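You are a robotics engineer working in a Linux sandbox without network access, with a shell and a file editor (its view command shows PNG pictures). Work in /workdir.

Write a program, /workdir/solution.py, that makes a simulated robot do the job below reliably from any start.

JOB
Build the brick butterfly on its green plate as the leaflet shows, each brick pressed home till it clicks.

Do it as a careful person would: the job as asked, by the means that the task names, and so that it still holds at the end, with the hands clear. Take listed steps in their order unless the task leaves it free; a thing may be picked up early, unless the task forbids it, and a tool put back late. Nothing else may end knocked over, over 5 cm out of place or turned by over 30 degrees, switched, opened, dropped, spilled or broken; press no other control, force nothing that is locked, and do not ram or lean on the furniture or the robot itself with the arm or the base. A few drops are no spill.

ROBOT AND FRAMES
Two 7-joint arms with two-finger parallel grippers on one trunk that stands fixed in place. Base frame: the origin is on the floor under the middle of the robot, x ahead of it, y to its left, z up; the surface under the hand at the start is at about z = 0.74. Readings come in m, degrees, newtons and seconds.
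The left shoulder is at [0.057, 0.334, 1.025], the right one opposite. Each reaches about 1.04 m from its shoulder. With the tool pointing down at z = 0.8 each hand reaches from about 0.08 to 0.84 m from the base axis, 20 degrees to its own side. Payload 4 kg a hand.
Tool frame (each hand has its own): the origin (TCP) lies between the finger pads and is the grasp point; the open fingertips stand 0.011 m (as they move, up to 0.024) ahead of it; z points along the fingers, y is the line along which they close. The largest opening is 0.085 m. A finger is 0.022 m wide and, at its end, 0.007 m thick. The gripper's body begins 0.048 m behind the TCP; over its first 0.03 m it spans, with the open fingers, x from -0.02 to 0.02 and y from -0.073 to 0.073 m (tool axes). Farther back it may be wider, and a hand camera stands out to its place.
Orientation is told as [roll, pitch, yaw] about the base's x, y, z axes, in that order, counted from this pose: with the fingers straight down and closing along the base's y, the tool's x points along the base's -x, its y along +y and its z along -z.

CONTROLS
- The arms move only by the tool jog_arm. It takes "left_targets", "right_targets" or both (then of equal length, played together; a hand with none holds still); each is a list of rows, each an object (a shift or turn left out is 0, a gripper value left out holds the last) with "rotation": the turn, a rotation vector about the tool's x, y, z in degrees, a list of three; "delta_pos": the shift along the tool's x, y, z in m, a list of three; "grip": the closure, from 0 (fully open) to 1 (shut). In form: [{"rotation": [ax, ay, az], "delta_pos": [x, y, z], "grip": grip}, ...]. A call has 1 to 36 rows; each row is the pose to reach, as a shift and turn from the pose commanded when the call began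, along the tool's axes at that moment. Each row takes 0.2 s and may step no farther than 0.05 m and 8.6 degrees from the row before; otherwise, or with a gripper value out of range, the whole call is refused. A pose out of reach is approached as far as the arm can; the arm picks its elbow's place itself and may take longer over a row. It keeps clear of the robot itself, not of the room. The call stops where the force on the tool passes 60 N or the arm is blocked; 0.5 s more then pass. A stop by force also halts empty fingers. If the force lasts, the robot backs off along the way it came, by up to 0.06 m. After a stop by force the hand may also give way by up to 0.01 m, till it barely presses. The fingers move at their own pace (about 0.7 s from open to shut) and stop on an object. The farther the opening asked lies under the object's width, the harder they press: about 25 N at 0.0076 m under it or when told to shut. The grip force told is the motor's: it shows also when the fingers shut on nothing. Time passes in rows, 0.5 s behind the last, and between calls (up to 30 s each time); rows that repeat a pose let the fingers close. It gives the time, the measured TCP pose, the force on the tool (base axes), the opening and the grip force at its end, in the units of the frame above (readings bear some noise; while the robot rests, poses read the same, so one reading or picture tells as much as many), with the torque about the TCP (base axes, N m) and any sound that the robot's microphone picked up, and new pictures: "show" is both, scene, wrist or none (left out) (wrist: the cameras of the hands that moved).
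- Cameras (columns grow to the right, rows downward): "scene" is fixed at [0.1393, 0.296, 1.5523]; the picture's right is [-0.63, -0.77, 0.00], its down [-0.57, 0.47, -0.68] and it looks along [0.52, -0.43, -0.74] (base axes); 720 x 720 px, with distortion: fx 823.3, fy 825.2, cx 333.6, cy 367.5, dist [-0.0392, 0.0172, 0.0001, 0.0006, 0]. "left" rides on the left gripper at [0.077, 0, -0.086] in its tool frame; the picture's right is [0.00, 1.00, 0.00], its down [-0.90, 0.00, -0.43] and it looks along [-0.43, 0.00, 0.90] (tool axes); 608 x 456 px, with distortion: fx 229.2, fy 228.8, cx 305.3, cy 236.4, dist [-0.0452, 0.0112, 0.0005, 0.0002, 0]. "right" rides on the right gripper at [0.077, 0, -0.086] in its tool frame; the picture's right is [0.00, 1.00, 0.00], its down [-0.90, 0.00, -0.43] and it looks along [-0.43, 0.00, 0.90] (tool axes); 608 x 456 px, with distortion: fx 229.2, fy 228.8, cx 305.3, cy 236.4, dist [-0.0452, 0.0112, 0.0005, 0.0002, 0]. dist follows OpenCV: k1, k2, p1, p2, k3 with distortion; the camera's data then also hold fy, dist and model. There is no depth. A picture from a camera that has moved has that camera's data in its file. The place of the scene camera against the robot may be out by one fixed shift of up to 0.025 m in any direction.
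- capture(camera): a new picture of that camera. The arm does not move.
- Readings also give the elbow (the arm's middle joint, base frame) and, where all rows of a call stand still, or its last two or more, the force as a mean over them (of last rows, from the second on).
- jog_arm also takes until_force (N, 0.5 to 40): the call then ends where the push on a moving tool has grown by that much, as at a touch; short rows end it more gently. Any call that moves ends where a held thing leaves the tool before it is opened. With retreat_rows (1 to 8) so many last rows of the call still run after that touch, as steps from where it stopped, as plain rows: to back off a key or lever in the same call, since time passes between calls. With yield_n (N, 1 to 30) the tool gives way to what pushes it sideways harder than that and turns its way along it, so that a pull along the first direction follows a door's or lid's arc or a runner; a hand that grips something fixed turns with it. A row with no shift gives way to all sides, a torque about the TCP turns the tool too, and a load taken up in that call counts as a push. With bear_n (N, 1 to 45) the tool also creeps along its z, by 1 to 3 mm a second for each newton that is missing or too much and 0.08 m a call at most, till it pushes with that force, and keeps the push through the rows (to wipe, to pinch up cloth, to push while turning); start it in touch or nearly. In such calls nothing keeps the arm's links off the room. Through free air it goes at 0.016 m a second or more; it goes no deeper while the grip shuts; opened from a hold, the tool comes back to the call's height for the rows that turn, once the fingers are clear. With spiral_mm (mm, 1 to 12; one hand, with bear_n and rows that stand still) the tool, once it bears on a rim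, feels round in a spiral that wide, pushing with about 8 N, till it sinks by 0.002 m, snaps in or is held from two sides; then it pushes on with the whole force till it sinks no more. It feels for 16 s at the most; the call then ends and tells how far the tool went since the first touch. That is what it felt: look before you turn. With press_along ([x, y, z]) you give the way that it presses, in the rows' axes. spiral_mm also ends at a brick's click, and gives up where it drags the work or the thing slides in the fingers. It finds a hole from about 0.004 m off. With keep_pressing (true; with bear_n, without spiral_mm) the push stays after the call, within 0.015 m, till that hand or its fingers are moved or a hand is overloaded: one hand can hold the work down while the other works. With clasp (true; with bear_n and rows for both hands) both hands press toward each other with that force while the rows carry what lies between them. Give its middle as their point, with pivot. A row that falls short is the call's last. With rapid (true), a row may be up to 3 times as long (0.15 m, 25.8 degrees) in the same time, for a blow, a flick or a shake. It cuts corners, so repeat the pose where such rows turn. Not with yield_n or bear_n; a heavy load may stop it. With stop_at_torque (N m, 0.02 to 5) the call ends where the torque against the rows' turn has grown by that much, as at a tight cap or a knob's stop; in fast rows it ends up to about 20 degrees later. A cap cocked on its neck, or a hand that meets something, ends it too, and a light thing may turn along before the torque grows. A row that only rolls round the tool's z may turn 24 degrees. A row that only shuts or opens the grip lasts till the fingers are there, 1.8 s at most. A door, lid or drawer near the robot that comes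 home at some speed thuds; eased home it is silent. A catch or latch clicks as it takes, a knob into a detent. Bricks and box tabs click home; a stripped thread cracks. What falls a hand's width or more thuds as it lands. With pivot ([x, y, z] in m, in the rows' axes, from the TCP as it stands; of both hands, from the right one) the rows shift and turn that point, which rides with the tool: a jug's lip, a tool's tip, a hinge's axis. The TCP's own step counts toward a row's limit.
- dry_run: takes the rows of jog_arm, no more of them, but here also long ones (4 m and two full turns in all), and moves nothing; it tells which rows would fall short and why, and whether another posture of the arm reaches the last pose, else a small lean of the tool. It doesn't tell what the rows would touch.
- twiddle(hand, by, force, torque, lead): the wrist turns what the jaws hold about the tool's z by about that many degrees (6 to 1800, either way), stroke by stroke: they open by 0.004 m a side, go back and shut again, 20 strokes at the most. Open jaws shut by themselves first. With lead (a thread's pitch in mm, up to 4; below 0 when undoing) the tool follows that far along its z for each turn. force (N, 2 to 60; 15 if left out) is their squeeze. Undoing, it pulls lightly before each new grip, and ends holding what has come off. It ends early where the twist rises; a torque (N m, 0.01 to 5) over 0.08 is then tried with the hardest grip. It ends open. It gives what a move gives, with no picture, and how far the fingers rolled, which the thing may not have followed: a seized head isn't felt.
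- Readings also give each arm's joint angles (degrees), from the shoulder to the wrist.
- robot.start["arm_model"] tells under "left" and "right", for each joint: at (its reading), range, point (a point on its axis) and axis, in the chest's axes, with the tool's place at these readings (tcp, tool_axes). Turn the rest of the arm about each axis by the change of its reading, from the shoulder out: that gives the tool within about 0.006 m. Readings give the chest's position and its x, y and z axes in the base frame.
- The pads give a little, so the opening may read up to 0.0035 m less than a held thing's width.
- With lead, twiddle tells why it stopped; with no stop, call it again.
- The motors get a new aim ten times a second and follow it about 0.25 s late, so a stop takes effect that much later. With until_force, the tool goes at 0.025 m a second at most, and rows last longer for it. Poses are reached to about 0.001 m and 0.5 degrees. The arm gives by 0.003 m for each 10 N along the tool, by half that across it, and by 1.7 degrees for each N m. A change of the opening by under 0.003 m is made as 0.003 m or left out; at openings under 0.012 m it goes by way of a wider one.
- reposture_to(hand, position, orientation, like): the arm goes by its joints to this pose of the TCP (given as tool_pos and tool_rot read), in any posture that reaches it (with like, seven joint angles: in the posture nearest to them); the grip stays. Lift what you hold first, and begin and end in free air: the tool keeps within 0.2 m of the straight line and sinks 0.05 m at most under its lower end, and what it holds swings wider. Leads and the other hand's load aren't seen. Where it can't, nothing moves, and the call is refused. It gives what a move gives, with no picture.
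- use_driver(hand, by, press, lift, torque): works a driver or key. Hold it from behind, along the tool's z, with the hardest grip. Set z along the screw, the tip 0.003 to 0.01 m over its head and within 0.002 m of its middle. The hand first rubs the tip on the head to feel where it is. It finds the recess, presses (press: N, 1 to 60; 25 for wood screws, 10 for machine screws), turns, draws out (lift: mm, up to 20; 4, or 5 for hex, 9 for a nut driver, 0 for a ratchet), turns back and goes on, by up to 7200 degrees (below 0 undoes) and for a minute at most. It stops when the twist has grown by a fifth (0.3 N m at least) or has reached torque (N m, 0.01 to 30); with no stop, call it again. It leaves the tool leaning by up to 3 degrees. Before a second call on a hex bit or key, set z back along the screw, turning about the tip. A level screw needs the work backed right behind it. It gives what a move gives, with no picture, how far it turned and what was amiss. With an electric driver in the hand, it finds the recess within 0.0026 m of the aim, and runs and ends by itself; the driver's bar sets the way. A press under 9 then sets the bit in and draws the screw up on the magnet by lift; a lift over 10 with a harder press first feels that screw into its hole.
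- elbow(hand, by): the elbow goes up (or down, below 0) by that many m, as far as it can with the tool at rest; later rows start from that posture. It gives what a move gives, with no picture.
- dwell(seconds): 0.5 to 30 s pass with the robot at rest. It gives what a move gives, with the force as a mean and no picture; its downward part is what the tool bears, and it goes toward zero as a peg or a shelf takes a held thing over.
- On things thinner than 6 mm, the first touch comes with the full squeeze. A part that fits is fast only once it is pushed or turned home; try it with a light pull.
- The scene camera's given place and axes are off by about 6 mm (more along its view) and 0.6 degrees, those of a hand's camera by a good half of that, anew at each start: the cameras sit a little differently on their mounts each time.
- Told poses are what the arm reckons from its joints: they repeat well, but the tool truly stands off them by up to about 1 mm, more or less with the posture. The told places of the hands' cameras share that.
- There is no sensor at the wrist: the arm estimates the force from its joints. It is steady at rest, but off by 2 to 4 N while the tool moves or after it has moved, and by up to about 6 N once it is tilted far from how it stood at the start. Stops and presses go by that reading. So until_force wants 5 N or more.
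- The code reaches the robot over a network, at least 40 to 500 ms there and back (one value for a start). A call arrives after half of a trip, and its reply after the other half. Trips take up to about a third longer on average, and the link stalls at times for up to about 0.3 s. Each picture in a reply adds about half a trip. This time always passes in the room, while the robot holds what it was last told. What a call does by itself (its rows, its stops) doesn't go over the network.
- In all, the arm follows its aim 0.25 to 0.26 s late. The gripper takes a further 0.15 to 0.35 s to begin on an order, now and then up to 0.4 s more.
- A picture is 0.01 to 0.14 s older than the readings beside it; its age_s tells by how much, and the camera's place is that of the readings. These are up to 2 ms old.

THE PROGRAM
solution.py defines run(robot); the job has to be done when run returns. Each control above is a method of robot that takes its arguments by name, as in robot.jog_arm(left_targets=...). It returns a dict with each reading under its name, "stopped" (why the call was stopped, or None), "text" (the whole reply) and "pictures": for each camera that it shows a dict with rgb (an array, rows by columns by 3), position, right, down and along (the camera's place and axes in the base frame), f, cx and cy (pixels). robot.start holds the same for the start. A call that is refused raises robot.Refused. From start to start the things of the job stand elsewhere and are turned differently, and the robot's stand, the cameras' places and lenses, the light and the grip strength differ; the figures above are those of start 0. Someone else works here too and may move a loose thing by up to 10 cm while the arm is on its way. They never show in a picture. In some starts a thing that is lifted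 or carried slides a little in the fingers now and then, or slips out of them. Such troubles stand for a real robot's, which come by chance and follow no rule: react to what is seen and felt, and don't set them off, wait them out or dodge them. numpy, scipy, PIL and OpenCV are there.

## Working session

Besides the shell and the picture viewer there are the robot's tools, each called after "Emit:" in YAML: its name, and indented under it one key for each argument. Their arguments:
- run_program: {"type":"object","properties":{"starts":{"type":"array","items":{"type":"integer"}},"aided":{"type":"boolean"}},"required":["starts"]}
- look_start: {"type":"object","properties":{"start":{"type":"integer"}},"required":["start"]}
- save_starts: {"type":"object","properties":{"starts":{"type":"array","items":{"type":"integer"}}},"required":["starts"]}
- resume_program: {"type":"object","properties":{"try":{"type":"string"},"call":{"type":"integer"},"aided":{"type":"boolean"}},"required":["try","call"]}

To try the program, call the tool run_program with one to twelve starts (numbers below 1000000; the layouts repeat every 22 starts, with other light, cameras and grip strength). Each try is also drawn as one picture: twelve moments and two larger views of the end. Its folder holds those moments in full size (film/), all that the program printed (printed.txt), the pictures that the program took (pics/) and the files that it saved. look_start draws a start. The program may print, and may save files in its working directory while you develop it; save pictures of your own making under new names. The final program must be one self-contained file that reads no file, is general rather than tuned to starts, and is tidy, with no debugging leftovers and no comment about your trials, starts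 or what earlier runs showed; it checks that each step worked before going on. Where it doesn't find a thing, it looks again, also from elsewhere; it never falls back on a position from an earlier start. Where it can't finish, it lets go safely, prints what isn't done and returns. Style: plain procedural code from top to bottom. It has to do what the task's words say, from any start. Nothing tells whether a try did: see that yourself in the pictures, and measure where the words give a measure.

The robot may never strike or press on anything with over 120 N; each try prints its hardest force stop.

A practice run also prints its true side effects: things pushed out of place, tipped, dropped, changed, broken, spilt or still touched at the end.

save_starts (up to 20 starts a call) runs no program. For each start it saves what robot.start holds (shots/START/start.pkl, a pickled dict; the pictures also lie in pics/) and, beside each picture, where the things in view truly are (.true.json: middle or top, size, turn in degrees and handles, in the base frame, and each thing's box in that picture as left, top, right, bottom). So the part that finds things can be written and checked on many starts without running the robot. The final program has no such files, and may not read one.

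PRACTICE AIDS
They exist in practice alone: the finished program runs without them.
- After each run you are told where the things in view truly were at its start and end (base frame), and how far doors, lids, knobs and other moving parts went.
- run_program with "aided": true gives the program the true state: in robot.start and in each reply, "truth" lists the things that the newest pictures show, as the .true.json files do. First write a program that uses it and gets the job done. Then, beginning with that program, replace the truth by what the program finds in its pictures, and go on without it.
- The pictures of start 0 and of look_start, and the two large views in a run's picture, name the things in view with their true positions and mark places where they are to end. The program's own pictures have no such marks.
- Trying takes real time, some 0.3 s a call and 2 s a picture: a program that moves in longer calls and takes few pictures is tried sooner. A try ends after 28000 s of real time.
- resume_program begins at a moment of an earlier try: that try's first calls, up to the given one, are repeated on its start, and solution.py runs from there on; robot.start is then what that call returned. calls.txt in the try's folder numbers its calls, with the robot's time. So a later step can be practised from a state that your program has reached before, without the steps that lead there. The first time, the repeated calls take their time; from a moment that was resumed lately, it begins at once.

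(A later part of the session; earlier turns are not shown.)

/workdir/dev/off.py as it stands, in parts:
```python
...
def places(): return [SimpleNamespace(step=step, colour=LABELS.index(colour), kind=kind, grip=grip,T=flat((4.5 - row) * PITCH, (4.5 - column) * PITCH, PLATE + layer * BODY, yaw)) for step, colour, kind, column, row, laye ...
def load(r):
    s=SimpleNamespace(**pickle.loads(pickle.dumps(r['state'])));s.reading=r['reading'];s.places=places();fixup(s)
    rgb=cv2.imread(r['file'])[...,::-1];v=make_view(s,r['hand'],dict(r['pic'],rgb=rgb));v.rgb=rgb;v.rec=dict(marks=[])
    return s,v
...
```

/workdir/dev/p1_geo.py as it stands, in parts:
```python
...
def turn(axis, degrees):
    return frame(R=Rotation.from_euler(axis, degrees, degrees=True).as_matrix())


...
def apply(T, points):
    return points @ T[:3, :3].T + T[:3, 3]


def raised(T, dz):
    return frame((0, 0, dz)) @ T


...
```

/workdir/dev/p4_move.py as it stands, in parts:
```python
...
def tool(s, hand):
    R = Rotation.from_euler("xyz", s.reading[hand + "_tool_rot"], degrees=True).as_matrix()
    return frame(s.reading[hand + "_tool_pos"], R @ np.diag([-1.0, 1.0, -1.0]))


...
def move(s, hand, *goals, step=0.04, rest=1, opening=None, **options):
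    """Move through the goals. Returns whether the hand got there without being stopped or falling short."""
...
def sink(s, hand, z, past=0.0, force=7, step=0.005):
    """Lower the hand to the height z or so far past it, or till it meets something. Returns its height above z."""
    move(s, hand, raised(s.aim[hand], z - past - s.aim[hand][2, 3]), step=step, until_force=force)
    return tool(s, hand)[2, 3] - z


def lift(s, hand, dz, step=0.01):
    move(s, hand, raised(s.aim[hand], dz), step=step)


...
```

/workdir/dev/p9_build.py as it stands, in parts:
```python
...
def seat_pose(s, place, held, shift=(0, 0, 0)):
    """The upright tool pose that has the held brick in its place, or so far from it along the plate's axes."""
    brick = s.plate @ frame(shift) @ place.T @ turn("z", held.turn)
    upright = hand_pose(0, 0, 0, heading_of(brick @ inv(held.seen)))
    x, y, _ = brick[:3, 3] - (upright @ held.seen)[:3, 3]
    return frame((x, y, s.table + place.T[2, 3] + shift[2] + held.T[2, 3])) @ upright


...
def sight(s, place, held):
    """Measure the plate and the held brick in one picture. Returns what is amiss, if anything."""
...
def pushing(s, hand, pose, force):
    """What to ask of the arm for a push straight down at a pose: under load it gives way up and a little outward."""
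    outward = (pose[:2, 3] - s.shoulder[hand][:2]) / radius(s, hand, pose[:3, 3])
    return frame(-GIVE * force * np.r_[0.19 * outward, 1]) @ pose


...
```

```bash
cd /workdir && cat dev/p6_find.py; sed -n 150,200p dev/p7_stray.py
```

```text
# ---- Measuring the plate and the upright bricks ----

def model_parts(s):
    return [("plate", np.eye(4))] + [(place.kind, place.T) for place in s.built]


def model_height(s):
    return max(T[2, 3] + hull_points(kind)[:, 2].max() for kind, T in model_parts(s))


def covered_by(s, view, places, margin):
    """Mask of the pixels in and so near to these bricks of the model."""
    mask = np.zeros(view.labels.shape, bool)
    for place in places:
        mask |= outline(view, apply(s.plate @ place.T, hull_points(place.kind)))
    return ndimage.binary_dilation(mask, iterations=margin)


def misfits(s, view, T, others=()):
    """How many cells of the plate, and of a ring around it, show another colour than the model has there."""
    cells = floor_grid(*[(np.arange(12) - 5.5) * PITCH] * 2, 0).reshape(-1, 1, 3)
    spots = (cells + circle(0.004, 4)).reshape(-1, 3)
    wanted = np.where(np.abs(spots).max(1) < 5 * PITCH, GREEN, WOOD)
    spots[wanted == GREEN, 2] = PLATE
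    for place in s.built:
        local = apply(inv(place.T), spots)[:, :2]
        inside = np.all(np.abs(local) < np.array(STUDS[place.kind]) * PITCH / 2, axis=1)
        drop = local[inside, 0].clip(0) * (BODY - LIP) / PITCH * (place.kind == "slope")
        wanted[inside], spots[inside, 2] = place.colour, place.T[2, 3] + BODY - drop
    points = apply(T, spots)
    seen = unobstructed(view, points, [(kind, T @ local) for kind, local in model_parts(s)] + list(others))
    labels = label_at(view, points)
    wrong = np.where(wanted == WOOD, labels == GREEN,
                     (labels != wanted) & ((labels >= GREEN) | (labels == WOOD) & (wanted == GREEN)))
    excused = (wanted == ORANGE) & (labels == YELLOW) | (labels == (s.lost.colour if s.lost else HIDDEN))
    return int(np.sum((wrong & seen & ~excused).reshape(-1, 4).all(1)))


def track_plate(s, view, T, others=()):
    """The plate's pose in a picture, from a guess that is within a few millimetres; None if it isn't there."""
    parts = model_parts(s)
    model = visible_edges(view, parts, T, others)
    if len(model[0]) < 100:
        return None
    few = [column[::max(1, len(column) // 250)] for column in model]
    if view.calibrated:
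        guesses = [T @ turn("z", yaw) for yaw in (-3, -1.5, 0, 1.5, 3)]
        sigma = (0.005, 0.005, 0.0005, 0.003, 0.003, 0.05)
    else:
        guesses = [frame(k * (T - view.T)[:3, 3]) @ T for k in np.arange(-0.06, 0.061, 0.015)]
        sigma = (0.01, 0.01, 0.01, 0.02, 0.02, 0.05)
    span = np.arange(-0.006, 0.0061, 0.0012)
    T = best_of(view, few, [guess @ frame((x, y, 0)) for guess in guesses for x in span for y in span])
    T, share = fit([(view, visible_edges(view, parts, T, others))], T, sigma)
    wrong = misfits(s, view, T, others)
    say("  plate", show(T), "share %.2f" % share, "wrong", wrong)  #dbg
    mark(view, visible_edges(view, parts, T, others), T)  #dbg
    return T if share > 0.45 and wrong <= 4 else None


def level(s, T):
    return flat(T[0, 3], T[1, 3], s.table, yaw_of(T))


def find_plate(s, view, near, yaw, others=()):
    """The plate's pose from its green outline; of its four turns, the one that suits the bricks on it and `yaw`."""
    span, side = np.arange(-0.22, 0.22, 0.001), 10 * PITCH
    grid = floor_grid(near[0] + span, near[1] + span, s.table + PLATE)
    green = ndimage.binary_opening(label_at(view, grid) == GREEN)
    pieces = [np.float32(grid[cells][:, :2]) for cells in patches(green, 2) if len(cells[0]) > 40]
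    pieces.sort(key=len, reverse=True)
    for points in pieces[:3]:
        for piece in pieces:
            if max(cv2.minAreaRect(np.vstack([points, piece]))[1]) < 1.08 * side:
                points = np.vstack([points, piece])
        centre, size, angle = cv2.minAreaRect(points)
        if min(size) < 0.6 * side:
            continue
        xs, ys = ([0] if length > 0.95 * side else np.array([-0.5, 0.5]) * (side - length) for length in size)
        poses = [flat(*centre, s.table, angle) @ flat(x, y, 0, nearest(angle, yaw, 90) - angle + more)
                 for more in (0, 90, -90, 180) for x in xs for y in ys]
        for guess in sorted(poses, key=lambda T: misfits(s, view, T, others))[:len(xs) * len(ys)]:
            T = track_plate(s, view, guess, others)
            if T is not None:
                return T
    return None


def overview(s, near, yaw):
    """Look down on the plate, from more than one place if need be, and note where it lies."""
    hand = s.builder
    for back, side, height in ((0.085, 0, 0.13), (0.1, 0.04, 0.2), (0.12, -0.06, 0.24)):
        travel(s, hand, drawn_in(s, hand, hand_pose(near[0] - back, near[1] + side, s.table + height, 0, 25)))
        view = look(s, hand)
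        T = find_plate(s, view, near, yaw)
        if T is not None:
            s.plate = level(s, T)
            return view
    return None


def survey(s):
    """Look the whole table over from above, and note the plate and the loose bricks."""
    views, near, far = [], (0.5, 20), (0.68, 30)
    sway = 0.03 * (s.surveys % 3 - 1) * (s.surveys > 0)
    s.surveys += 1
    tours = {"left": [(near, 0.08), (far, 0.08), (far, 0.3), (near, 0.3)],
             "right": [(near, -0.34), (near, -0.52), (far, -0.52), (far, -0.34), (far, -0.13), (near, -0.13)]}
    for hand, stops in tours.items():
        for (x, lean), y in stops:
            travel(s, hand, hand_pose(x, y + sway, s.table + 0.22, 0, lean), opening=FULL_OPENING)
            views.append(look(s, hand))
    centre, s.wall = map_table(s, views), find_wall(s, views)
    if centre is None:
        return False
    if not s.calibrated:
        s.builder = min(s.shoulder, key=lambda hand: radius(s, hand, centre))
    if overview(s, centre, 0 if s.plate is None else yaw_of(s.plate)) is None:
        return False
    for view in views:
        view.labels[covered_by(s, view, s.built, 4 if view.calibrated else 12)] = HIDDEN
    s.loose = find_bricks(s, views)
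    s.span = min([b.at[1] for b in s.loose] + [s.span[0]]), max([b.at[1] for b in s.loose] + [s.span[1]])
    say("survey", len(s.loose), "front %.3f wall %.3f" % (s.front, s.wall), *["%s %d,%d" % (LABELS[b.colour], *b.at * 1000) for b in s.loose])  #dbg
    return True


def stud_contrast(view, tops):
    """How clearly a stud's rim shows at each of these points."""
    rims = [tops[..., None, :] + circle(size, 12) for size in (0.0018, (STUD_RADIUS + HOLE_RADIUS) / 2, 0.0055)]
    hole, rim, beside = (sample(view.image, project(view, points)).mean(-1) for points in rims)
    brighter = np.clip(rim - hole, -30, 30) + np.clip(rim - beside, -30, 30)
    return brighter.mean(-1) / 2 * (label_at(view, tops) != HIDDEN)


def colour_worth(view, colour):
    """For each pixel, how much it speaks for a brick of that colour."""
    worth = np.full(len(LABELS), -1, np.float32)
    worth[[HIDDEN, GREY, EDGE, BLACK, WHITE]] = 0, 0.2, 0.1, 0, 0.3
    worth[YELLOW] = 0.5 if colour == ORANGE else -1
    worth[colour] = 1
    return worth[view.labels]


def rough_matches(view, colour, kind, at):
    """For each turn of a brick, the pose near that point which best suits the colour and the studs in the picture."""
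    span, middle = np.arange(-0.04, 0.0401, 0.001), at + (0, 0, BODY / 2)
    studs = stud_contrast(view, at + floor_grid(span, span, BODY + STUD_HEIGHT))
    studs = np.minimum(studs / max(0.8 * studs.max(), 2), 1) - 0.3
    shifts = floor_grid(span[22:-22], span[22:-22], 0).reshape(-1, 3)
    per_metre = (project(view, middle + np.eye(3)[:2] * 1e-3) - project(view, middle)) / 1e-3
    margin, matches = 400, []
    picture = np.pad(colour_worth(view, colour), margin)
    du, dv = np.round(shifts[:, :2] @ per_metre).astype(int).T
    for yaw in [0] if kind == "round" else np.arange(0, SYMMETRY[kind], 5):
        uv = project(view, apply(flat(*at, yaw), hull_points(kind))).clip(-100, np.array(view.labels.shape[::-1]) + 100)
        (u, v), (w, h) = uv.min(0).astype(int) + margin, np.ptp(uv, axis=0).astype(int) + 2
        hull = cv2.convexHull(np.int32((uv + margin - (u, v)) * 16))
        stencil = cv2.fillConvexPoly(np.zeros((h, w), np.float32), hull, 1, cv2.LINE_8, 4)
        window = picture[v + dv.min():v + h + dv.max(), u + du.min():u + w + du.max()]
        cover = cv2.matchTemplate(window, stencil, cv2.TM_CCORR)[dv - dv.min(), du - du.min()]
        cover = cover / abs(np.linalg.det(per_metre))
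        tops = (shifts[:, None] + apply(turn("z", yaw), stud_tops(kind)))[..., :2]
        score = cover / 4e-4 + ndimage.map_coordinates(studs, (tops.T - span[0]) / 0.001, order=1).sum(0)
        k = score.argmax()
        matches.append(SimpleNamespace(score=score[k], cover=cover[k], T=flat(*at + shifts[k], yaw)))
    return matches


def identify(s, view, colour, at):
    """The likeliest kind and pose of an upright brick of that colour at about that place, or None."""
    readings = []
    for kind in sorted({place.kind for place in s.places if place.colour == colour}):
        matches, part = rough_matches(view, colour, kind, np.r_[at, s.table]), [(kind, np.eye(4))]
        first = max(range(len(matches)), key=lambda k: matches[k].score)
        for k in range(first, first + len(matches), 18):
            match = max((matches[j % len(matches)] for j in range(k - 3, k + 4)), key=lambda match: match.score)
            model = visible_edges(view, part, match.T)
            if len(model[0]) < 10:
                continue
            span = np.arange(-0.002, 0.0021, 0.001)
            T = best_of(view, model, [match.T @ flat(x, y, 0, yaw) for x in span for y in span for yaw in (0, -4, 4)])
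            sigma = (0.005, 0.005, 0.001, 0.004, 0.004, 1e-4 if kind == "round" else 0.2)
            T, share = fit([(view, visible_edges(view, part, T))], T, sigma)
            readings.append(SimpleNamespace(kind=kind, T=T, cover=match.cover, share=share,
                                            studs=stud_contrast(view, apply(T, stud_tops(kind)))))
    if not readings:
        return None
    clear = max(max(r.studs.mean() for r in readings), 2)
    for r in readings:
        r.score = np.sum(np.minimum(r.studs / clear, 1) - 0.4) + 4 * r.share + r.cover / 4e-4
        if r.kind == "slope":
            r.score -= stud_contrast(view, apply(r.T, stud_tops("2x2")[2:])).min().clip(0) / clear
    best = max(readings, key=lambda r: r.score)
    say("  identify", LABELS[colour], *["| %s %s sc %.1f cov %.1f sh %.2f st %s" % (r.kind, show(r.T)[[0, 1, 2, 5]].round(1), r.score, r.cover * 1e4, r.share, r.studs.round().astype(int)) for r in sorted(readings, key=lambda r: -r.score)[:2]])  #dbg
    mark(view, visible_edges(view, [(best.kind, np.eye(4))], best.T), best.T)  #dbg
    cover = best.cover / (np.prod(STUDS[best.kind]) * PITCH ** 2)
    best.sure = best.share > (0.7 if cover > 0.4 else 0.8)
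    return best if best.share > 0.55 and cover > -0.3 and best.studs.min() > 1.5 else None


def as_before(brick, seen):
    """Whether a new sight of a brick agrees with what was known of it."""
    return (brick.T is not None and seen.kind == brick.kind and norm((seen.T - brick.T)[:3, 3]) < 0.002
            and abs(nearest(yaw_of(seen.T) - yaw_of(brick.T), 0, SYMMETRY[seen.kind])) < 11)


def strike_doubles(s, brick, within):
    """Strike off what is only another sight of this brick."""
    s.loose = [b for b in s.loose if b is brick or b.colour != brick.colour or norm(b.at - brick.at) > within]


def note_brick(s, brick, kind, T):
    brick.tipped = T[2, 2] < np.cos(np.radians(5)) or T[2, 3] > s.table + 0.003
    brick.kind, brick.T = kind, T if brick.tipped else level(s, T)
    layers = np.linspace(0, BODY + STUD_HEIGHT, 6 if brick.tipped else 1)
    brick.cells = np.vstack([footprint(kind, brick.T @ frame((0, 0, z))) for z in layers])
    brick.at, brick.top = brick.cells.mean(0), apply(brick.T, hull_points(kind))[:, 2].max()
    strike_doubles(s, brick, 0.01)


def inspect(s, hand, brick, heading):
    """Look at a loose brick from close by, and note its kind and pose. Returns whether it is there."""
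    pose = leaned(s, hand, (*brick.at, s.table + 0.012), heading, 0.065)
    if pose is None or not travel(s, hand, off_the_wall(s, pose @ frame((-0.02, 0, 0))), opening=FULL_OPENING):
        return False
    seen = identify(s, look(s, hand), brick.colour, brick.at)
    if seen is None or not (seen.sure or as_before(brick, seen)):
        return False
    note_brick(s, brick, seen.kind, seen.T)
    return True


def calibrate(s, hand):
    """Find how a hand's camera really sits on its mount. The building hand looks at the plate from several sides;
    the other one compares what it sees with what the building hand saw."""
    ahead, sights = bearing(s, hand, s.plate[:3, 3]), []
    if hand == s.builder:
        lean = np.interp(radius(s, hand, s.plate[:3, 3]), [0.74, 0.85], [0, 35])
        stands = [(-0.02, 0.03, 0.11, 90), (-0.06, -0.03, 0.1, 0, lean),
                  (-0.02, 0.03, 0.09, 0, lean), (-0.02, -0.03, 0.11, -90)]
        poses = [drawn_in(s, hand, flat(*s.plate[:3, 3], ahead) @ hand_pose(*stand)) for stand in stands]
    else:
        poses = [leaned(s, hand, s.plate[:3, 3], ahead, away, (25, 35, 45, 55)) for away in (0.14, 0.18, 0.22, 0.26)]
        poses = [T for T in poses if T is not None][:1]
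    for pose in poses:
        travel(s, hand, pose, opening=FULL_OPENING)
        view = look(s, hand)
        T = find_plate(s, view, s.plate[:2, 3], yaw_of(s.plate))
        if T is None:
            return False
        sights.append((view.T, inv(view.T) @ T))
    free = hand == s.builder

    def errors(x):
        plate = inv(s.plate @ flat(x[6], x[7], 0, x[8])) if free else inv(s.plate)
        misses = [six(plate @ camera @ nudge(x[:6]) @ seen) * np.repeat([1000, 200], 3) for camera, seen in sights]
        return np.r_[np.ravel(misses), x[:3] * 50, x[3:6] * 30]

    x = least_squares(errors, np.zeros(9), x_scale=[0.001] * 8 + [1]).x
    say("calibration", hand, x[:3] * 1000, np.degrees(x[3:6]), "worst", np.abs(errors(x)).max())  #dbg
    if np.abs(errors(x)).max() > 1.5:
        return False
    s.mount[hand], s.plate = nudge(x[:6]), s.plate @ flat(x[6], x[7], 0, x[8])
    s.calibrated.append(hand)
    return True
def make_out(s, views, colour, kinds, near):
    """The kind and pose of a brick that lies any way up near that point, or None."""
    worths, readings = [unexplained(s, view, colour) for view in views], []
    others = [(kind, s.plate @ T) for kind, T in model_parts(s)]
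    spot, clear = likeliest_spot(s, views, worths, 0.018 if kinds == ["round"] else 0.03, near, 0.024)
    close_ups = [close_up(s, view, worth, spot) for view, worth in zip(views, worths)]
    for kind in kinds if clear > 0.1 else []:
        for T in lying_poses(s, close_ups, kind, spot):
            for _ in range(3):
                sights = [(view, visible_edges(view, [(kind, np.eye(4))], T, others)) for view in views]
                T, share = fit(sights, T, np.repeat([0.002, 0.1], 3))
            score = agreement(close_ups, kind, T[None, :3, :3], T[None, :3, 3])[0] * (1 + share)
            readings.append(SimpleNamespace(kind=kind, T=T, share=share, score=score))
    readings.sort(key=lambda reading: -reading.score)
    say("  make out", LABELS[colour], *["| %s %s up %s sc %.1f sh %.2f" % (r.kind, (apply(r.T, np.array([0, 0, 0.0116])) * 1000).round(), r.T[:3, 2], r.score, r.share) for r in readings[:2]])  #dbg
    global READINGS; READINGS = readings  #dbg
    if not readings or readings[0].share < 0.5:
        return None
    [mark(view, visible_edges(view, [(readings[0].kind, np.eye(4))], readings[0].T, others), readings[0].T) for view in views]  #dbg
    return readings[0]


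def study(s, hand, brick):
    """Look at a loose brick from all sides, and note its kind and how it lies. Returns whether it is there."""
    near = np.r_[brick.at, brick.top - 0.012]
    kinds = sorted({brick.kind or place.kind for place in s.places[len(s.built):] if place.colour == brick.colour})
    views = look_around(s, hand, near, 0.135)
    say("  study", LABELS[brick.colour], kinds, near * 1000, len(views))  #dbg
    seen = make_out(s, views, brick.colour, kinds, near) if len(views) > 1 else None
    if seen is not None:
        note_brick(s, brick, seen.kind, seen.T)
    return seen is not None


def search_plate(s):
    """Look for the lost brick on the plate and the model. If it lies there, it is listed with the loose ones."""
    brick, centre = s.lost, s.plate[:3, 3]
    views = look_around(s, s.builder, centre, model_height(s) + 0.16)
    worths = [unexplained(s, view, brick.colour) for view in views]
    for _ in range(2 if views else 0):
        spot, clear = likeliest_spot(s, views, worths, 0.018 if brick.kind == "round" else 0.03, centre, 0.115)
        say("  search plate", spot * 1000, "%.2f" % clear)  #dbg
        if clear < 0.25 or np.abs(apply(inv(s.plate), spot)[:2]).max() > 5 * PITCH + 0.025:
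            break
        brick.at, brick.top = spot[:2], spot[2] + 0.012
        if study(s, s.builder, brick):
            strike_doubles(s, brick, 0.025)
            s.loose.append(brick)
            return
        s.doubts += [spot[:2]] * 3
    s.lost = None
```

```bash
cd /workdir && ls runs | tail -12; ls runs/029_start97; awk '/===== 2 /,/search plate/' runs/029_start97/out.txt | cut -c1-200 | head -70
```

```text
029_start89
029_start90
029_start91
029_start92
029_start93
029_start94
029_start95
029_start96
029_start97
029_start98
030_start97
031_start97
calls.txt
film
film.png
log.pkl
out.txt
pics
printed.txt
solution.py
[118 t272] ===== 2 purple 2x3
[120 t277]   identify purple | 2x3 [ 560.5 -190.9  740.3    1.1] sc 12.0 cov 18.3 sh 0.98 st [26 24 27 26 27 26] | 2x3 [ 568.6 -198.8  740.    91.2] sc 6.4 cov 8.2 sh 0.66 st [ 1  1 27 27 26 26]
[122 t280]   identify purple | 2x3 [ 560.6 -191.2  740.     1.1] sc 12.1 cov 18.4 sh 0.99 st [26 26 28 27 26 25] | 2x3 [ 568.4 -183.   739.9   91.1] sc 6.1 cov 7.6 sh 0.66 st [26 28 25 27  0  0]
[125 t287]   pick right [ 560.59 -191.17  771.52  180.      0.      1.13] short 0.4 width 0.0317 of 0.0315 38.2
[128 t292]   held free [-0.18 -0.6   1.37] [-0.04  0.29 -0.04] 0.92 firm [-0.99  0.62 31.63] [-0.02 -0.17  0.19] 0.85
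[128 t292]   plate [ 687.42 -252.06  740.33    0.01    0.06    4.61] share 0.95 wrong 0
[131 t297]   held free [-0.57 -0.02  1.52] [-0.    0.23 -0.04] 0.91 firm [-1.56  0.09 31.65] [-0.01 -0.19  0.1 ] 0.82
[131 t297]   plate [ 687.22 -252.26  740.27    0.      0.06    4.66] share 0.96 wrong 0
[134 t302]     stage 2 h 3.2 F [0.8 0.8 7.3] xy [-0.3   0.34] r 0.65 -1
[135 t305]     stage 18 h 3.2 F [-1.3  0.9 20.3] xy [-0.    0.34] r 0.65 -1
[136 t306]     stage 24 h 3.2 F [-1.9 -0.  25.4] xy [0.1  0.44] r 0.65 -1
[137 t309]   PRESS 2x3 [0. 0.] off [0.16 0.2 ] h 3.2 miss
[139 t310]   held free [-0.56 -0.31  1.34] [-0.01  0.36 -0.03] 0.88 firm [-1.29  0.32 31.64] [-0.01 -0.14  0.06] 0.90
[139 t310]   plate [ 687.57 -252.14  740.29    0.03    0.07    4.62] share 0.93 wrong 0
[142 t313]   held free [-0.39 -0.28  1.47] [-0.01  0.3  -0.03] 0.88 firm [-1.31  0.3  31.66] [-0.01 -0.18  0.08] 0.84
[142 t313]   plate [ 687.64 -252.08  740.4     0.02    0.03    4.66] share 0.97 wrong 0
[145 t319]     stage 2 h 3.1 F [0.4 0.9 7.1] xy [-0.43  0.33] r 0.65 -1
[146 t321]     stage 18 h 3.1 F [-2.4  0.2 20. ] xy [-0.43  0.33] r 0.65 -1
[147 t323]     stage 24 h 3.1 F [-1.5  0.2 24.9] xy [-0.43  0.33] r 0.65 -1
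[148 t325]   PRESS 2x3 [0. 0.] off [0.44 0.09] h 3.1 miss
[150 t326]   held free [-0.71 -0.46  1.15] [-0.02  0.36 -0.01] 0.90 firm [-1.33  0.45 31.64] [-0.01 -0.16  0.14] 0.86
[150 t326]   plate [ 687.62 -252.37  740.12    0.01    0.08    4.59] share 0.95 wrong 0
[153 t330]   held free [-0.46 -0.09  1.3 ] [0.01 0.37 0.  ] 0.93 firm [-1.17  0.11 31.62] [-0.   -0.17  0.11] 0.88
[153 t330]   plate [ 687.51 -252.3   740.24    0.02    0.03    4.62] share 0.96 wrong 0
[156 t335]     stage 2 h 3.2 F [ 3.  -0.9  7.3] xy [ 0.26 -0.26] r 0.65 -1
[157 t338]     stage 18 h 3.2 F [ 0.5 -1.4 20.4] xy [ 0.16 -0.26] r 0.65 -1
[158 t339]     stage 24 h 3.2 F [ 0.  -0.9 25.6] xy [ 0.16 -0.26] r 0.65 -1
[159 t341]   PRESS 2x3 [0.6 0. ] off [-0.14 -0.34] h 3.2 miss
[162 t345]   plate [ 687.65 -252.23  740.27    0.06    0.09    4.57] share 0.96 wrong 0
[164 t351]     stage 2 h 4.1 F [ 0.8 -0.9  7.8] xy [-0.16  0.11] r 0.65 -1
[165 t353]     stage 18 h 3.9 F [-2.6 -1.4 21.3] xy [-0.26  0.11] r 0.65 -1
[166 t355]     stage 24 h 3.9 F [-2.8 -1.6 25.9] xy [-0.26  0.11] r 0.65 -1
[167 t356]     stage 30 h 3.8 F [-5.2 -1.7 31.7] xy [-0.16  0.11] r 0.65 -1
[168 t358]     stage 36 h 3.8 F [-3.8 -1.9 35. ] xy [-0.16  0.11] r 0.65 -1
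[169 t361]   ON TOP 3.8 -1
[175 t369]   held free [-0.16 -0.43 -0.5 ] [-0.09  0.02  0.04] 0.90 firm [ 0.12  0.41 32.04] [-0.03  0.04 -0.  ] 0.87
[175 t369]   plate [ 690.84 -254.8   739.68    0.14    0.02    4.72] share 0.28 wrong 0
[175 t369] result moved
[177 t376]     ! right stopped in row 15 (right hand): the held thing left the tool; the commanded pose is now the measured one off 6.0
[179 t377]   plate [ 615.8  -234.    740.22    0.06    0.04  109.09] share 0.90 wrong 6
[179 t377]   plate [ 630.91 -228.75  740.17    0.06    0.08  109.09] share 0.72 wrong 19
[181 t382]   plate [ 616.18 -234.25  740.41   -0.02    0.04  109.09] share 0.90 wrong 6
[183 t386]   plate [ 615.96 -234.01  740.35    0.07   -0.05  109.1 ] share 0.90 wrong 6
[185 t393]   put down [ 567.   -398.3   771.9   180.      0.     -7.06] lean 0 short 0.0
[214 t451]   plate [ 616.2  -234.21  740.21    0.11    0.01  109.1 ] share 0.92 wrong 0
[214 t451] survey 17 front 0.496 wall -0.801 orange 537,-328 pink 725,-377 red 576,284 orange 742,89 red 656,265 purple 599,-499 orange 730,-605 pink 585,178 orange 816,-365 purple 714,173 black 579,9
[222 t466]   search plate [ 663.2  -232.21  762.  ] 0.87
```

```bash
cd /workdir && cat dev/build.py; sed -n 1,200p dev/p3_fit.py; cat dev/off.py | head -60
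```

```text
"""build.py [final] | build.py resume RUN CALL BODY.py [NOW]  (state of the last capture at or before CALL; NOW = call whose readings hold)"""
import glob,sys,os,pickle,base64,zlib
os.chdir('/workdir/dev')
final='final' in sys.argv
parts=['head.py']+([] if final else ['rec.py'])+sorted(glob.glob('p[0-9]_*.py'))
src='\n\n\n'.join(open(p).read().strip('\n') for p in parts)+'\n'
if final: src=''.join(l for l in src.splitlines(True) if not l.rstrip().endswith('#dbg'))
if 'with' in sys.argv: src+='\n\n'+open(sys.argv[sys.argv.index('with')+1]).read()
if 'resume' in sys.argv:
    run,call,body=sys.argv[2],int(sys.argv[3]),open(sys.argv[4]).read()
    L=pickle.load(open(f'/workdir/runs/{run}/log.pkl','rb'))
    rec=[r for r in L if 'pic' in r and r['call']<=call][-1];now=[r for r in L if r['call']<=call][-1]
    sheet=next((r['sheet'] for r in L if 'sheet' in r),None)
    blob=base64.b64encode(zlib.compress(pickle.dumps((rec['state'],now['reading'],sheet,rec['call']==call))))
    src+=f'''
def run(robot):
    import base64,zlib
    state,reading,sheet,exact=pickle.loads(zlib.decompress(base64.b64decode({blob!r})))
    s=SimpleNamespace(**state);s.robot=robot;s.reading=reading;CALLS[0]={call}
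    s.sheet=sheet if sheet is not None else np.array([[1.0,0.0]])
    s.places=[SimpleNamespace(step=step, colour=LABELS.index(colour), kind=kind, grip=grip,T=flat((4.5 - row) * PITCH, (4.5 - column) * PITCH, PLATE + layer * BODY, yaw)) for step, colour, kind, column, row, layer, yaw, grip in LEAFLET]
    if not exact: s.aim={{h:tool(s,h) for h in s.aim}}
    try: body(s)
    except Stuck as e: print('stuck',e)
    finally: save()
'''+body
open('/workdir/solution.py','w').write(src);compile(src,'solution.py','exec');print(len(src.splitlines()),'lines')
# ---- Shapes of the parts, and fitting them to pictures ----

def corners(kind):
    """Corners of a part's body, without its studs."""
    a, b = (n * PITCH / 2 - GAP for n in STUDS[kind])
    top = PLATE if kind == "plate" else BODY
    if kind == "round":
        return np.array([(a * np.cos(t), a * np.sin(t), z) for t in np.arange(16) * np.pi / 8 for z in (0, top)])
    front = [(a, LIP), (0, top)] if kind == "slope" else [(a, top)]
    return np.array([(x, y, z) for x, z in [(-a, 0), (a, 0), *front, (-a, top)] for y in (-b, b)])


def stud_tops(kind):
    nx, ny = STUDS[kind]
    top = (PLATE if kind == "plate" else BODY) + STUD_HEIGHT
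    return np.array([((i - (nx - 1) / 2) * PITCH, (j - (ny - 1) / 2) * PITCH, top)
                     for i in range(1 if kind == "slope" else nx) for j in range(ny)])


def circle(size, count):
    t = np.arange(count) * 2 * np.pi / count
    return size * np.c_[np.cos(t), np.sin(t), 0 * t]


@lru_cache(None)
def hull_points(kind):
    points = np.vstack([corners(kind)] + [top + circle(STUD_RADIUS, 8) for top in stud_tops(kind)])
    return points[ConvexHull(points).vertices]


@lru_cache(None)
def faces(kind):
    return np.unique(ConvexHull(corners(kind)).equations.round(6), axis=0)


@lru_cache(None)
def edges(kind):
    """Short pieces of the edges that a picture may show: four points each, their direction, the normals of the
    faces that meet there, and whether it is a rim (of a stud, or underneath), which is brighter than its sides."""
    pieces, planes, points = [], faces(kind), corners(kind)
    up, down = [(0, 0, 1)] * 2, [(0, 0, -1)] * 2

    def add_line(start, end, normals, rim):
        length = norm(end - start)
        along, count = (end - start) / length, 4 * max(1, round(length / 0.006))
        margin = min(0.0008, length / 8)
        line = start + np.outer(margin + (np.arange(count) + 0.5) / count * (length - 2 * margin), along)
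        pieces.extend((p, [along] * 4, normals, rim) for p in line.reshape(-1, 4, 3))

    def add_ring(centre, size, way, normals):
        arcs = circle(1, 24).reshape(6, 4, 3)
        pieces.extend((centre + size * arc, way * np.cross(normals[0], arc), normals, True) for arc in arcs)

    touching = np.abs(points @ planes[:, :3].T + planes[:, 3]) < 1e-5
    for i, j in zip(*np.triu_indices(len(planes), 1)):
        ends = points[touching[:, i] & touching[:, j]]
        if len(ends) == 2:
            add_line(*ends, (planes[i, :3], planes[j, :3]), False)
    for top in stud_tops(kind):
        add_ring(top, HOLE_RADIUS, 1, up)
        add_ring(top, STUD_RADIUS, -1, up)
    if kind == "round":
        add_ring(np.zeros(3), STUD_RADIUS, 1, down)
    elif kind != "plate":
        x, y = (np.array(STUDS[kind]) - 1) * PITCH / 2 + STUD_RADIUS
        hollow = np.array([(x, y, 0), (x, -y, 0), (-x, -y, 0), (-x, y, 0)])
        for start, end in zip(hollow, np.roll(hollow, -1, 0)):
            add_line(start, end, down, True)
        for x in (np.arange(STUDS[kind][0] - 1) - (STUDS[kind][0] - 2) / 2) * PITCH:
            add_ring(np.array([x, 0, 0]), STUD_RADIUS, 1, down)
            add_ring(np.array([x, 0, 0]), TUBE_RADIUS, -1, down)
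    return [np.array(column) for column in zip(*pieces)]


def unobstructed(view, points, parts):
    """Which points the camera sees past the fingers and past the parts, a list of (kind, pose)."""
    seen = label_at(view, points) != HIDDEN
    for kind, T in parts:
        planes, back = faces(kind), inv(T)
        start, eye = apply(back, points), apply(back, view.T[:3, 3])
        height = start @ planes[:, :3].T + planes[:, 3] + 0.0003
        rate = (eye - start) @ planes[:, :3].T + 1e-12
        enter = np.where(rate < 0, -height / rate, 0).max(1).clip(0)
        leave = np.where(rate > 0, -height / rate, 1).min(1).clip(None, 1)
        seen &= enter >= leave
    return seen


def visible_edges(view, parts, T, others=()):
    """The outline and stud rims that the camera sees of parts given in the frame T."""
    found = []
    for kind, local in parts:
        points, along, normals, rim = edges(kind)
        ray = apply(inv(T @ local), view.T[:3, 3]) - points.mean(1)
        facing = np.einsum("nk,njk->nj", ray / norm(ray, axis=1, keepdims=True), normals)
        keep = np.where(rim, facing[:, 0] > 0.2, facing[:, 0] * facing[:, 1] < 0)
        found.append((apply(local, points[keep]), along[keep] @ local[:3, :3].T, rim[keep]))
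    points, along, rim = (np.concatenate(column) for column in zip(*found))
    keep = unobstructed(view, apply(T, points.mean(1)), [(kind, T @ local) for kind, local in parts] + list(others))
    return points[keep], along[keep], rim[keep]


def across(view, model, T):
    """Where the edge points lie in the picture, and the directions across the edges there."""
    uv = project(view, apply(T, model[0]))
    along = project(view, apply(T, model[0] + 1e-4 * model[1])) - uv
    return uv, along[..., ::-1] * [-1, 1] / (norm(along, axis=-1, keepdims=True) + 1e-9)


def contrast(step, rim):
    return np.where(rim, step.sum(-1) / np.sqrt(3), norm(step, axis=-1))


def edge_contrast(view, model, T):
    uv, normal = across(view, model, T)
    return contrast((sample(view.image, uv + 0.8 * normal) - sample(view.image, uv - 0.8 * normal)).mean(1), model[2])


def edge_score(view, model, T):
    return np.tanh(edge_contrast(view, model, T) / 25).sum()


def best_of(view, model, poses):
    return max(poses, key=lambda T: edge_score(view, model, T))


def edge_offsets(view, model, uv, normal, span):
    """How far each piece of edge lies from where the picture shows it, and how clear it is there."""
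    steps = np.arange(-span - 1, span + 1.01, 0.5)
    profile = sample(view.image, uv[:, :, None] + normal[:, :, None] * steps[:, None]).mean(1)
    response = contrast(profile[:, 2:] - profile[:, :-2], model[2][:, None])
    before, middle, after, steps = response[:, :-2], response[:, 1:-1], response[:, 2:], steps[2:-2]
    peaks = np.where((middle >= before) & (middle > after), middle.clip(0), 0)
    k = np.arange(len(uv)), np.argmax(peaks * np.exp(-0.5 * (steps / span) ** 2), 1)
    offset = steps[k[1]] + 0.25 * (before[k] - after[k]) / np.minimum(before[k] - 2 * middle[k] + after[k], -1e-6)
    return np.where(peaks[k] > 0, offset, 0), peaks[k]


def fit(sights, start, sigma):
    """Refine a pose on the edges of one or more pictures, given as (view, edges); sigma tells how far it may
    plausibly lie from the start, in its own frame. Also returns the share of the edges that match."""
    x, sigma = np.zeros(6), np.array(sigma)
    sights = [(view, model) for view, model in sights if len(model[0]) >= 10]
    if not sights:
        return start, 0.0
    for span in (2.5, 2, 1.5, 1.5, 1.5, 1.5):
        rows = []
        for view, model in sights:
            uv, normal = across(view, model, start @ nudge(x))
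            shifts = [((project(view, apply(start @ nudge(x + e), model[0])) - uv) * normal).sum(-1).mean(1) / 1e-5
                      for e in np.eye(6) * 1e-5]
            rows.append((*edge_offsets(view, model, uv, normal, span), np.stack(shifts, 1), model[2]))
        offset, strength, J, rim = (np.concatenate(column) for column in zip(*rows))
        offset[rim] -= np.clip(np.median(np.r_[offset[rim], 0]), -0.7, 0)  # blur makes all rims look wider
        trust, dx = strength ** 2 / (strength ** 2 + np.median(strength) ** 2 + 1) / 0.4 ** 2, np.zeros(6)
        for _ in range(6):
            weight = trust / (1 + (3 * (offset - J @ dx) / span) ** 2) ** 2
            dx = np.linalg.solve(J.T @ (J * weight[:, None]) + np.diag(sigma ** -2),
                                 J.T @ (weight * offset) - x / sigma ** 2)
        x = x + dx
    return start @ nudge(x), np.mean((np.abs(offset - J @ dx) < 0.7) & (strength > 2))
import pickle,sys,glob,json
for f in ['/workdir/dev/head.py','/workdir/dev/rec.py']+sorted(glob.glob('/workdir/dev/p[0-9]_*.py')): exec(compile(open(f).read(),f,'exec'))
from data import *
LOUD=[True]
def say(*a):
    if LOUD[0]: print(*a)
np.set_printoptions(precision=2,suppress=True,linewidth=170)
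PAL=np.array([(60,0,60),(110,150,190),(128,128,128),(255,200,0),(0,0,0),(255,255,255),(0,160,0),(200,0,110),(200,150,255),(0,0,255),(0,120,255),(0,255,255)],np.uint8)
def state(): return SimpleNamespace(mount={'left':np.eye(4),'right':np.eye(4)},balance={},calibrated=[],table=.74)
def views(run,s=None):
    s=s or state();o=[]
    for tag,h,r in pickle.load(open(f'/workdir/runs/{run}/log.pkl','rb')):
        if h in r['pictures']:
            s.reading=r;v=make_view(s,h,r['pictures'][h]);v.tag=tag;v.rgb=r['pictures'][h]['rgb'];v.hand=h;o.append(v)
    return o
def montage(ims,n,name='a',z=1):
    ims=list(ims);ims+=[ims[0]*0]*(-len(ims)%n)
    m=np.vstack([np.hstack(ims[i:i+n]) for i in range(0,len(ims),n)])
    cv2.imwrite(f'/workdir/v/{name}.png',cv2.resize(m,None,fx=z,fy=z,interpolation=cv2.INTER_AREA if z<1 else cv2.INTER_CUBIC))
def log(run): return pickle.load(open(f'/workdir/runs/{run}/log.pkl','rb'))
def shots(run):
    """(record, picture) for all captures of a run"""
    recs=[r for r in log(run) if 'pic' in r]
    files=sorted((f for f in glob.glob(f'/workdir/runs/{run}/pics/*.png') if not f.split('/')[-1].startswith('000_')),key=lambda f:int(f.split('/')[-1].split('_')[0]))
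    if 0<len(files)-len(recs)<3: files=files[len(files)-len(recs):]
    assert len(files)==len(recs),(len(files),len(recs))
    for r,f in zip(recs,files): r['file']=f
    return {r['call']:r for r in recs}
def places(): return [SimpleNamespace(step=step, colour=LABELS.index(colour), kind=kind, grip=grip,T=flat((4.5 - row) * PITCH, (4.5 - column) * PITCH, PLATE + layer * BODY, yaw)) for step, colour, kind, column, row, layer, yaw, grip in LEAFLET]
def load(r):
    s=SimpleNamespace(**pickle.loads(pickle.dumps(r['state'])));s.reading=r['reading'];s.places=places();fixup(s)
    rgb=cv2.imread(r['file'])[...,::-1];v=make_view(s,r['hand'],dict(r['pic'],rgb=rgb));v.rgb=rgb;v.rec=dict(marks=[])
    return s,v
def draw(v,marks,z=1,box=None):
    im=np.ascontiguousarray(v.rgb[...,::-1]);u0,v0=0,0
    if box is not None: u0,v0,u1,v1=box;im=im[v0:v1,u0:u1]
    im=cv2.resize(im,None,fx=z,fy=z,interpolation=cv2.INTER_CUBIC)
    for k,m in enumerate(marks):
        for p in m.reshape(-1,2)[::2]: cv2.circle(im,tuple(int(x) for x in ((p-(u0,v0)+.5)*z)),0 if z<3 else 1,[(0,255,255),(255,255,0),(0,0,255)][k%3],-1)
    return im
def trace(run,a,b):
    for r in log(run):
        if a<=r['call']<=b and 'pic' not in r:
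            h=r['hand'];q=r['reading'];print(r['call'],'t%.1f'%q['time'],np.array(q[h+'_tool_pos'])*1000,q[h+'_tool_rot'],'F',q[h+'_ft_force'],'M',q[h+'_ft_torque'],'w',q[h+'_width'],(q['stopped'] or '')[:40])

def fixup(s):
    for k,v in dict(wall=-1,lost=None,doubts=[],clicks=len(s.built)).items():
        if not hasattr(s,k): setattr(s,k,v)
    for b in s.loose:
        if not hasattr(b,'top'): b.top=s.table+BODY+STUD_HEIGHT
        if not hasattr(b,'tipped'): b.tipped=False
```

```bash
cd /workdir && grep -h "ON TOP" runs/02[4-9]_*/out.txt | awk '{print $5,$6}' | sort | uniq -c | sort -k2n | head -20; python - <<'E'
import json,glob
f=glob.glob('/workdir/shots/*/pics/*scene*.true.json')[0]
t=json.load(open(f)); t=t['things'] if isinstance(t,dict) else t
for k in t[:4]: print(k)
E
cat dev/q1.py; cat > dev/b_x.py <<'E'
def tr(s,tag):
    r=s.robot.capture(camera='right');t=r['truth'];t=t['things'] if isinstance(t,dict) else t
    P=next(k for k in t if 'plate' in k['name'])
    print(tag,P['centre'],P['yaw'],*[(k['name'][:6],k['centre'],k['yaw'],k['tilt'],k['foot_top_z']) for k in t if norm(np.subtract(k['centre'],P['centre'])[:2])<.08 and 'black' not in k['name']])
def body(s):
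    hand='right';held=s.held;place=s.places[len(s.built)]
    lift(s,hand,.006,step=.003)
    print(sight(s,place,held))
    for dx,dy in [(0,0),(0,-.6),(0,-1.2),(0,-1.8),(0,.6),(0,1.2),(0,1.8),(-.6,0),(-1.2,0),(.6,0),(1.2,0)]:
        seat=seat_pose(s,place,held,(dx/1000,dy/1000,0))
        move(s,hand,raised(seat,.007))
        o=apply(inv(s.plate @ place.T), (tool(s, hand) @ held.seen)[:3, 3])
        h0=sink(s,hand,seat[2,3]+.002,step=.002)+.002
        move(s, hand, pushing(s, hand, raised(seat, 0.003), 7), step=0.002, rest=2, until_force=40)
        h=tool(s,hand)[2,3]-seat[2,3]
        print((dx,dy),'off',(apply(turn('z',90),o)[:2]*1000).round(1),'h %.1f'%(h*1000),s.reading['right_ft_force'],s.reading['right_ft_torque'])
        move(s,hand,raised(seat,.007),step=.004)
    tr(s,'after')
E
python dev/build.py resume 029_start97 137 dev/b_x.py 2>&1 || python dev/build.py resume 029_start97 137 b_x.py
```

```text
      1 -2.3 0
      1 -2.1 -1
      1 -0.5 0
      2 -0.4 0
      1 -0.3 0
      3 -0.2 0
      4 -0.1 0
      1 0.0 0
      4 0.1 0
      3 0.2 0
      5 0.3 0
      1 0.4 -1
      1 0.4 0
      1 0.5 0
      1 3.8 -1
      1 4.0 -1
{'name': 'green base plate', 'centre': [0.703, -0.27, 0.745], 'size': [0.16, 0.16, 0.011], 'yaw': -86.0, 'tilt': 0, 'foot_top_z': [0.74, 0.751], 'box': [342, 342, 481, 435]}
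{'name': 'black two-by-three brick', 'centre': [0.751, 0.077, 0.752], 'size': [0.048, 0.032, 0.023], 'yaw': -114.0, 'tilt': 0, 'foot_top_z': [0.74, 0.763], 'box': [168, 413, 205, 439]}
{'name': 'black two-by-three brick', 'centre': [0.565, -0.22, 0.752], 'size': [0.048, 0.032, 0.023], 'yaw': 148.0, 'tilt': 0, 'foot_top_z': [0.74, 0.763], 'box': [414, 432, 439, 468]}
{'name': 'purple two-by-three brick', 'centre': [0.682, 0.006, 0.752], 'size': [0.048, 0.032, 0.023], 'yaw': 156.0, 'tilt': 0, 'foot_top_z': [0.74, 0.763], 'box': [233, 427, 260, 461]}
import glob,re,sys,collections
pat=sys.argv[1];kind=sys.argv[2]
for f in sorted(glob.glob(f'/workdir/runs/{pat}_start*/out.txt')):
    st=[];o=[];n=0
    for l in open(f):
        m=re.search(r'===== (\d+) \w+ (\w+)',l)
        if m: n,k=int(m[1]),m[2];first=True
        m=re.search(r'stage (\d+) h (\S+) F \[\s*(\S+)\s+(\S+)\s+(\S+?)\s*\].* (-?\d+)$',l)
        if m: st.append((int(m[1]),float(m[2]),float(m[5]),int(m[6])))
        if 'PRESS' in l or 'ON TOP' in l:
            if k==kind and st:
                ok=st[-1][3]>=0
                o.append(('#%d '%n if first else '')+('T' if 'ON TOP' in l else '')+('%d'%st[-1][0] if ok else 'x%.1f'%st[-1][1]));first=False
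            st=[]
    print(f.split('/')[3].replace('_start',' '),' '.join(o))
Traceback (most recent call last):
  File "/workdir/dev/build.py", line 10, in <module>
    run,call,body=sys.argv[2],int(sys.argv[3]),open(sys.argv[4]).read()
                                               ~~~~^^^^^^^^^^^^^
FileNotFoundError: [Errno 2] No such file or directory: 'dev/b_x.py'
1819 lines
```

Emit:
resume_program:
  try: "029_start97"
  call: 137
  aided: true

```text
start 97: the program ran to its end; ended at 375 s after 47 calls; force stops 0; side effects: flutter is still touched; picture: runs/032_start97/film.png
truly, at the start (base frame, m): green base plate middle [0.747, -0.193, 0.745], turned 94.0 degrees; black two-by-three brick middle [0.78, 0.254, 0.752], turned 23.0 degrees; black two-by-three brick middle [0.6, -0.432, 0.752], turned -16.0 degrees; purple two-by-three brick middle [0.56, -0.191, 0.752], turned -179.0 degrees; purple two-by-three brick middle [0.843, 0.146, 0.752], turned 148.0 degrees; orange two-by-two brick middle [0.814, -0.366, 0.752], turned -50.0 degrees; orange two-by-two brick middle [0.73, -0.604, 0.752], turned -114.0 degrees; purple two-by-three brick middle [0.598, -0.5, 0.752], turned 19.0 degrees; purple two-by-three brick middle [0.714, 0.171, 0.752], turned -107.0 degrees; orange two-by-two sloped brick middle [0.584, -0.25, 0.752], turned 65.0 degrees; orange two-by-two sloped brick middle [0.742, 0.088, 0.752], turned 164.0 degrees; pink two-by-two brick middle [0.724, -0.378, 0.752], turned -117.0 degrees; pink two-by-two brick middle [0.587, 0.177, 0.752], turned 172.0 degrees; black two-by-two sloped brick middle [0.698, -0.436, 0.752], turned 170.0 degrees; yellow two-by-two brick middle [0.574, -0.574, 0.752],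 turned 82.0 degrees; black two-by-two brick middle [0.583, 0.096, 0.752], turned 85.0 degrees
truly, at the end (base frame, m): green base plate middle [0.686, -0.253, 0.745], turned 95.0 degrees; black two-by-three brick middle [0.662, -0.255, 0.758], turned 5.0 degrees; black two-by-three brick middle [0.71, -0.251, 0.758], turned 5.0 degrees; purple two-by-three brick middle [0.701, -0.21, 0.766], turned -85.0 degrees; purple two-by-three brick middle [0.843, 0.146, 0.752], turned 148.0 degrees; orange two-by-two brick middle [0.814, -0.366, 0.752], turned -50.0 degrees; orange two-by-two brick middle [0.73, -0.604, 0.752], turned -114.0 degrees; purple two-by-three brick middle [0.598, -0.5, 0.752], turned 19.0 degrees; purple two-by-three brick middle [0.714, 0.171, 0.752], turned -107.0 degrees; orange two-by-two sloped brick middle [0.552, -0.318, 0.752], turned 2.0 degrees; orange two-by-two sloped brick middle [0.742, 0.088, 0.752], turned 164.0 degrees; pink two-by-two brick middle [0.724, -0.378, 0.752], turned -117.0 degrees; pink two-by-two brick middle [0.587, 0.177, 0.752], turned 172.0 degrees; black two-by-two sloped brick middle [0.698, -0.436, 0.752], turned 170.0 degrees; yellow two-by-two brick middle [0.574, -0.574, 0.752], turned 82.0 degrees; black two-by-two brick middle [0.583, 0.096, 0.752], turned 85.0 degrees
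None
(0, 0) off [-0.1  0.6] h 3.4 [2.5, -0.4, 6.4] [-0.12, 0.11, -0.16]
(0, -0.6) off [-0.2 -0.4] h 2.3 [2.0, -0.3, 5.8] [0.19, 0.08, -0.09]
(0, -1.2) off [ 0. -1.] h 2.3 [0.8, 0.5, 6.2] [0.09, 0.2, -0.15]
(0, -1.8) off [-0.1 -1.1] h 2.2 [0.9, 0.8, 7.4] [0.03, 0.28, 0.01]
(0, 0.6) off [-0.4  0.3] h 3.1 [2.6, 1.1, 7.1] [-0.23, 0.2, -0.08]
(0, 1.2) off [0.  1.3] h 3.1 [1.5, 0.8, 6.6] [0.03, 0.04, -0.06]
(0, 1.8) off [0.5 1.8] h 3.3 [1.4, 0.4, 7.1] [-0.11, 0.18, -0.12]
(-0.6, 0) off [-0.9  0.7] h 3.1 [0.9, 2.0, 9.1] [-0.28, 0.06, -0.01]
(-1.2, 0) off [-1.2 -0.3] h 3.4 [-0.1, -0.1, 7.4] [-0.02, 0.12, -0.06]
(0.6, 0) off [0.2 0.6] h 3.4 [1.0, 1.0, 7.2] [0.02, -0.02, 0.06]
(1.2, 0) off [1.  0.1] h 3.2 [2.1, -0.3, 6.3] [0.18, 0.21, 0.01]
after [0.686, -0.253, 0.745] 95.0 ('green ', [0.686, -0.253, 0.745], 95.0, 0, [0.74, 0.751]) ('purple', [0.701, -0.21, 0.766], -85.0, 0, [0.754, 0.778])
```

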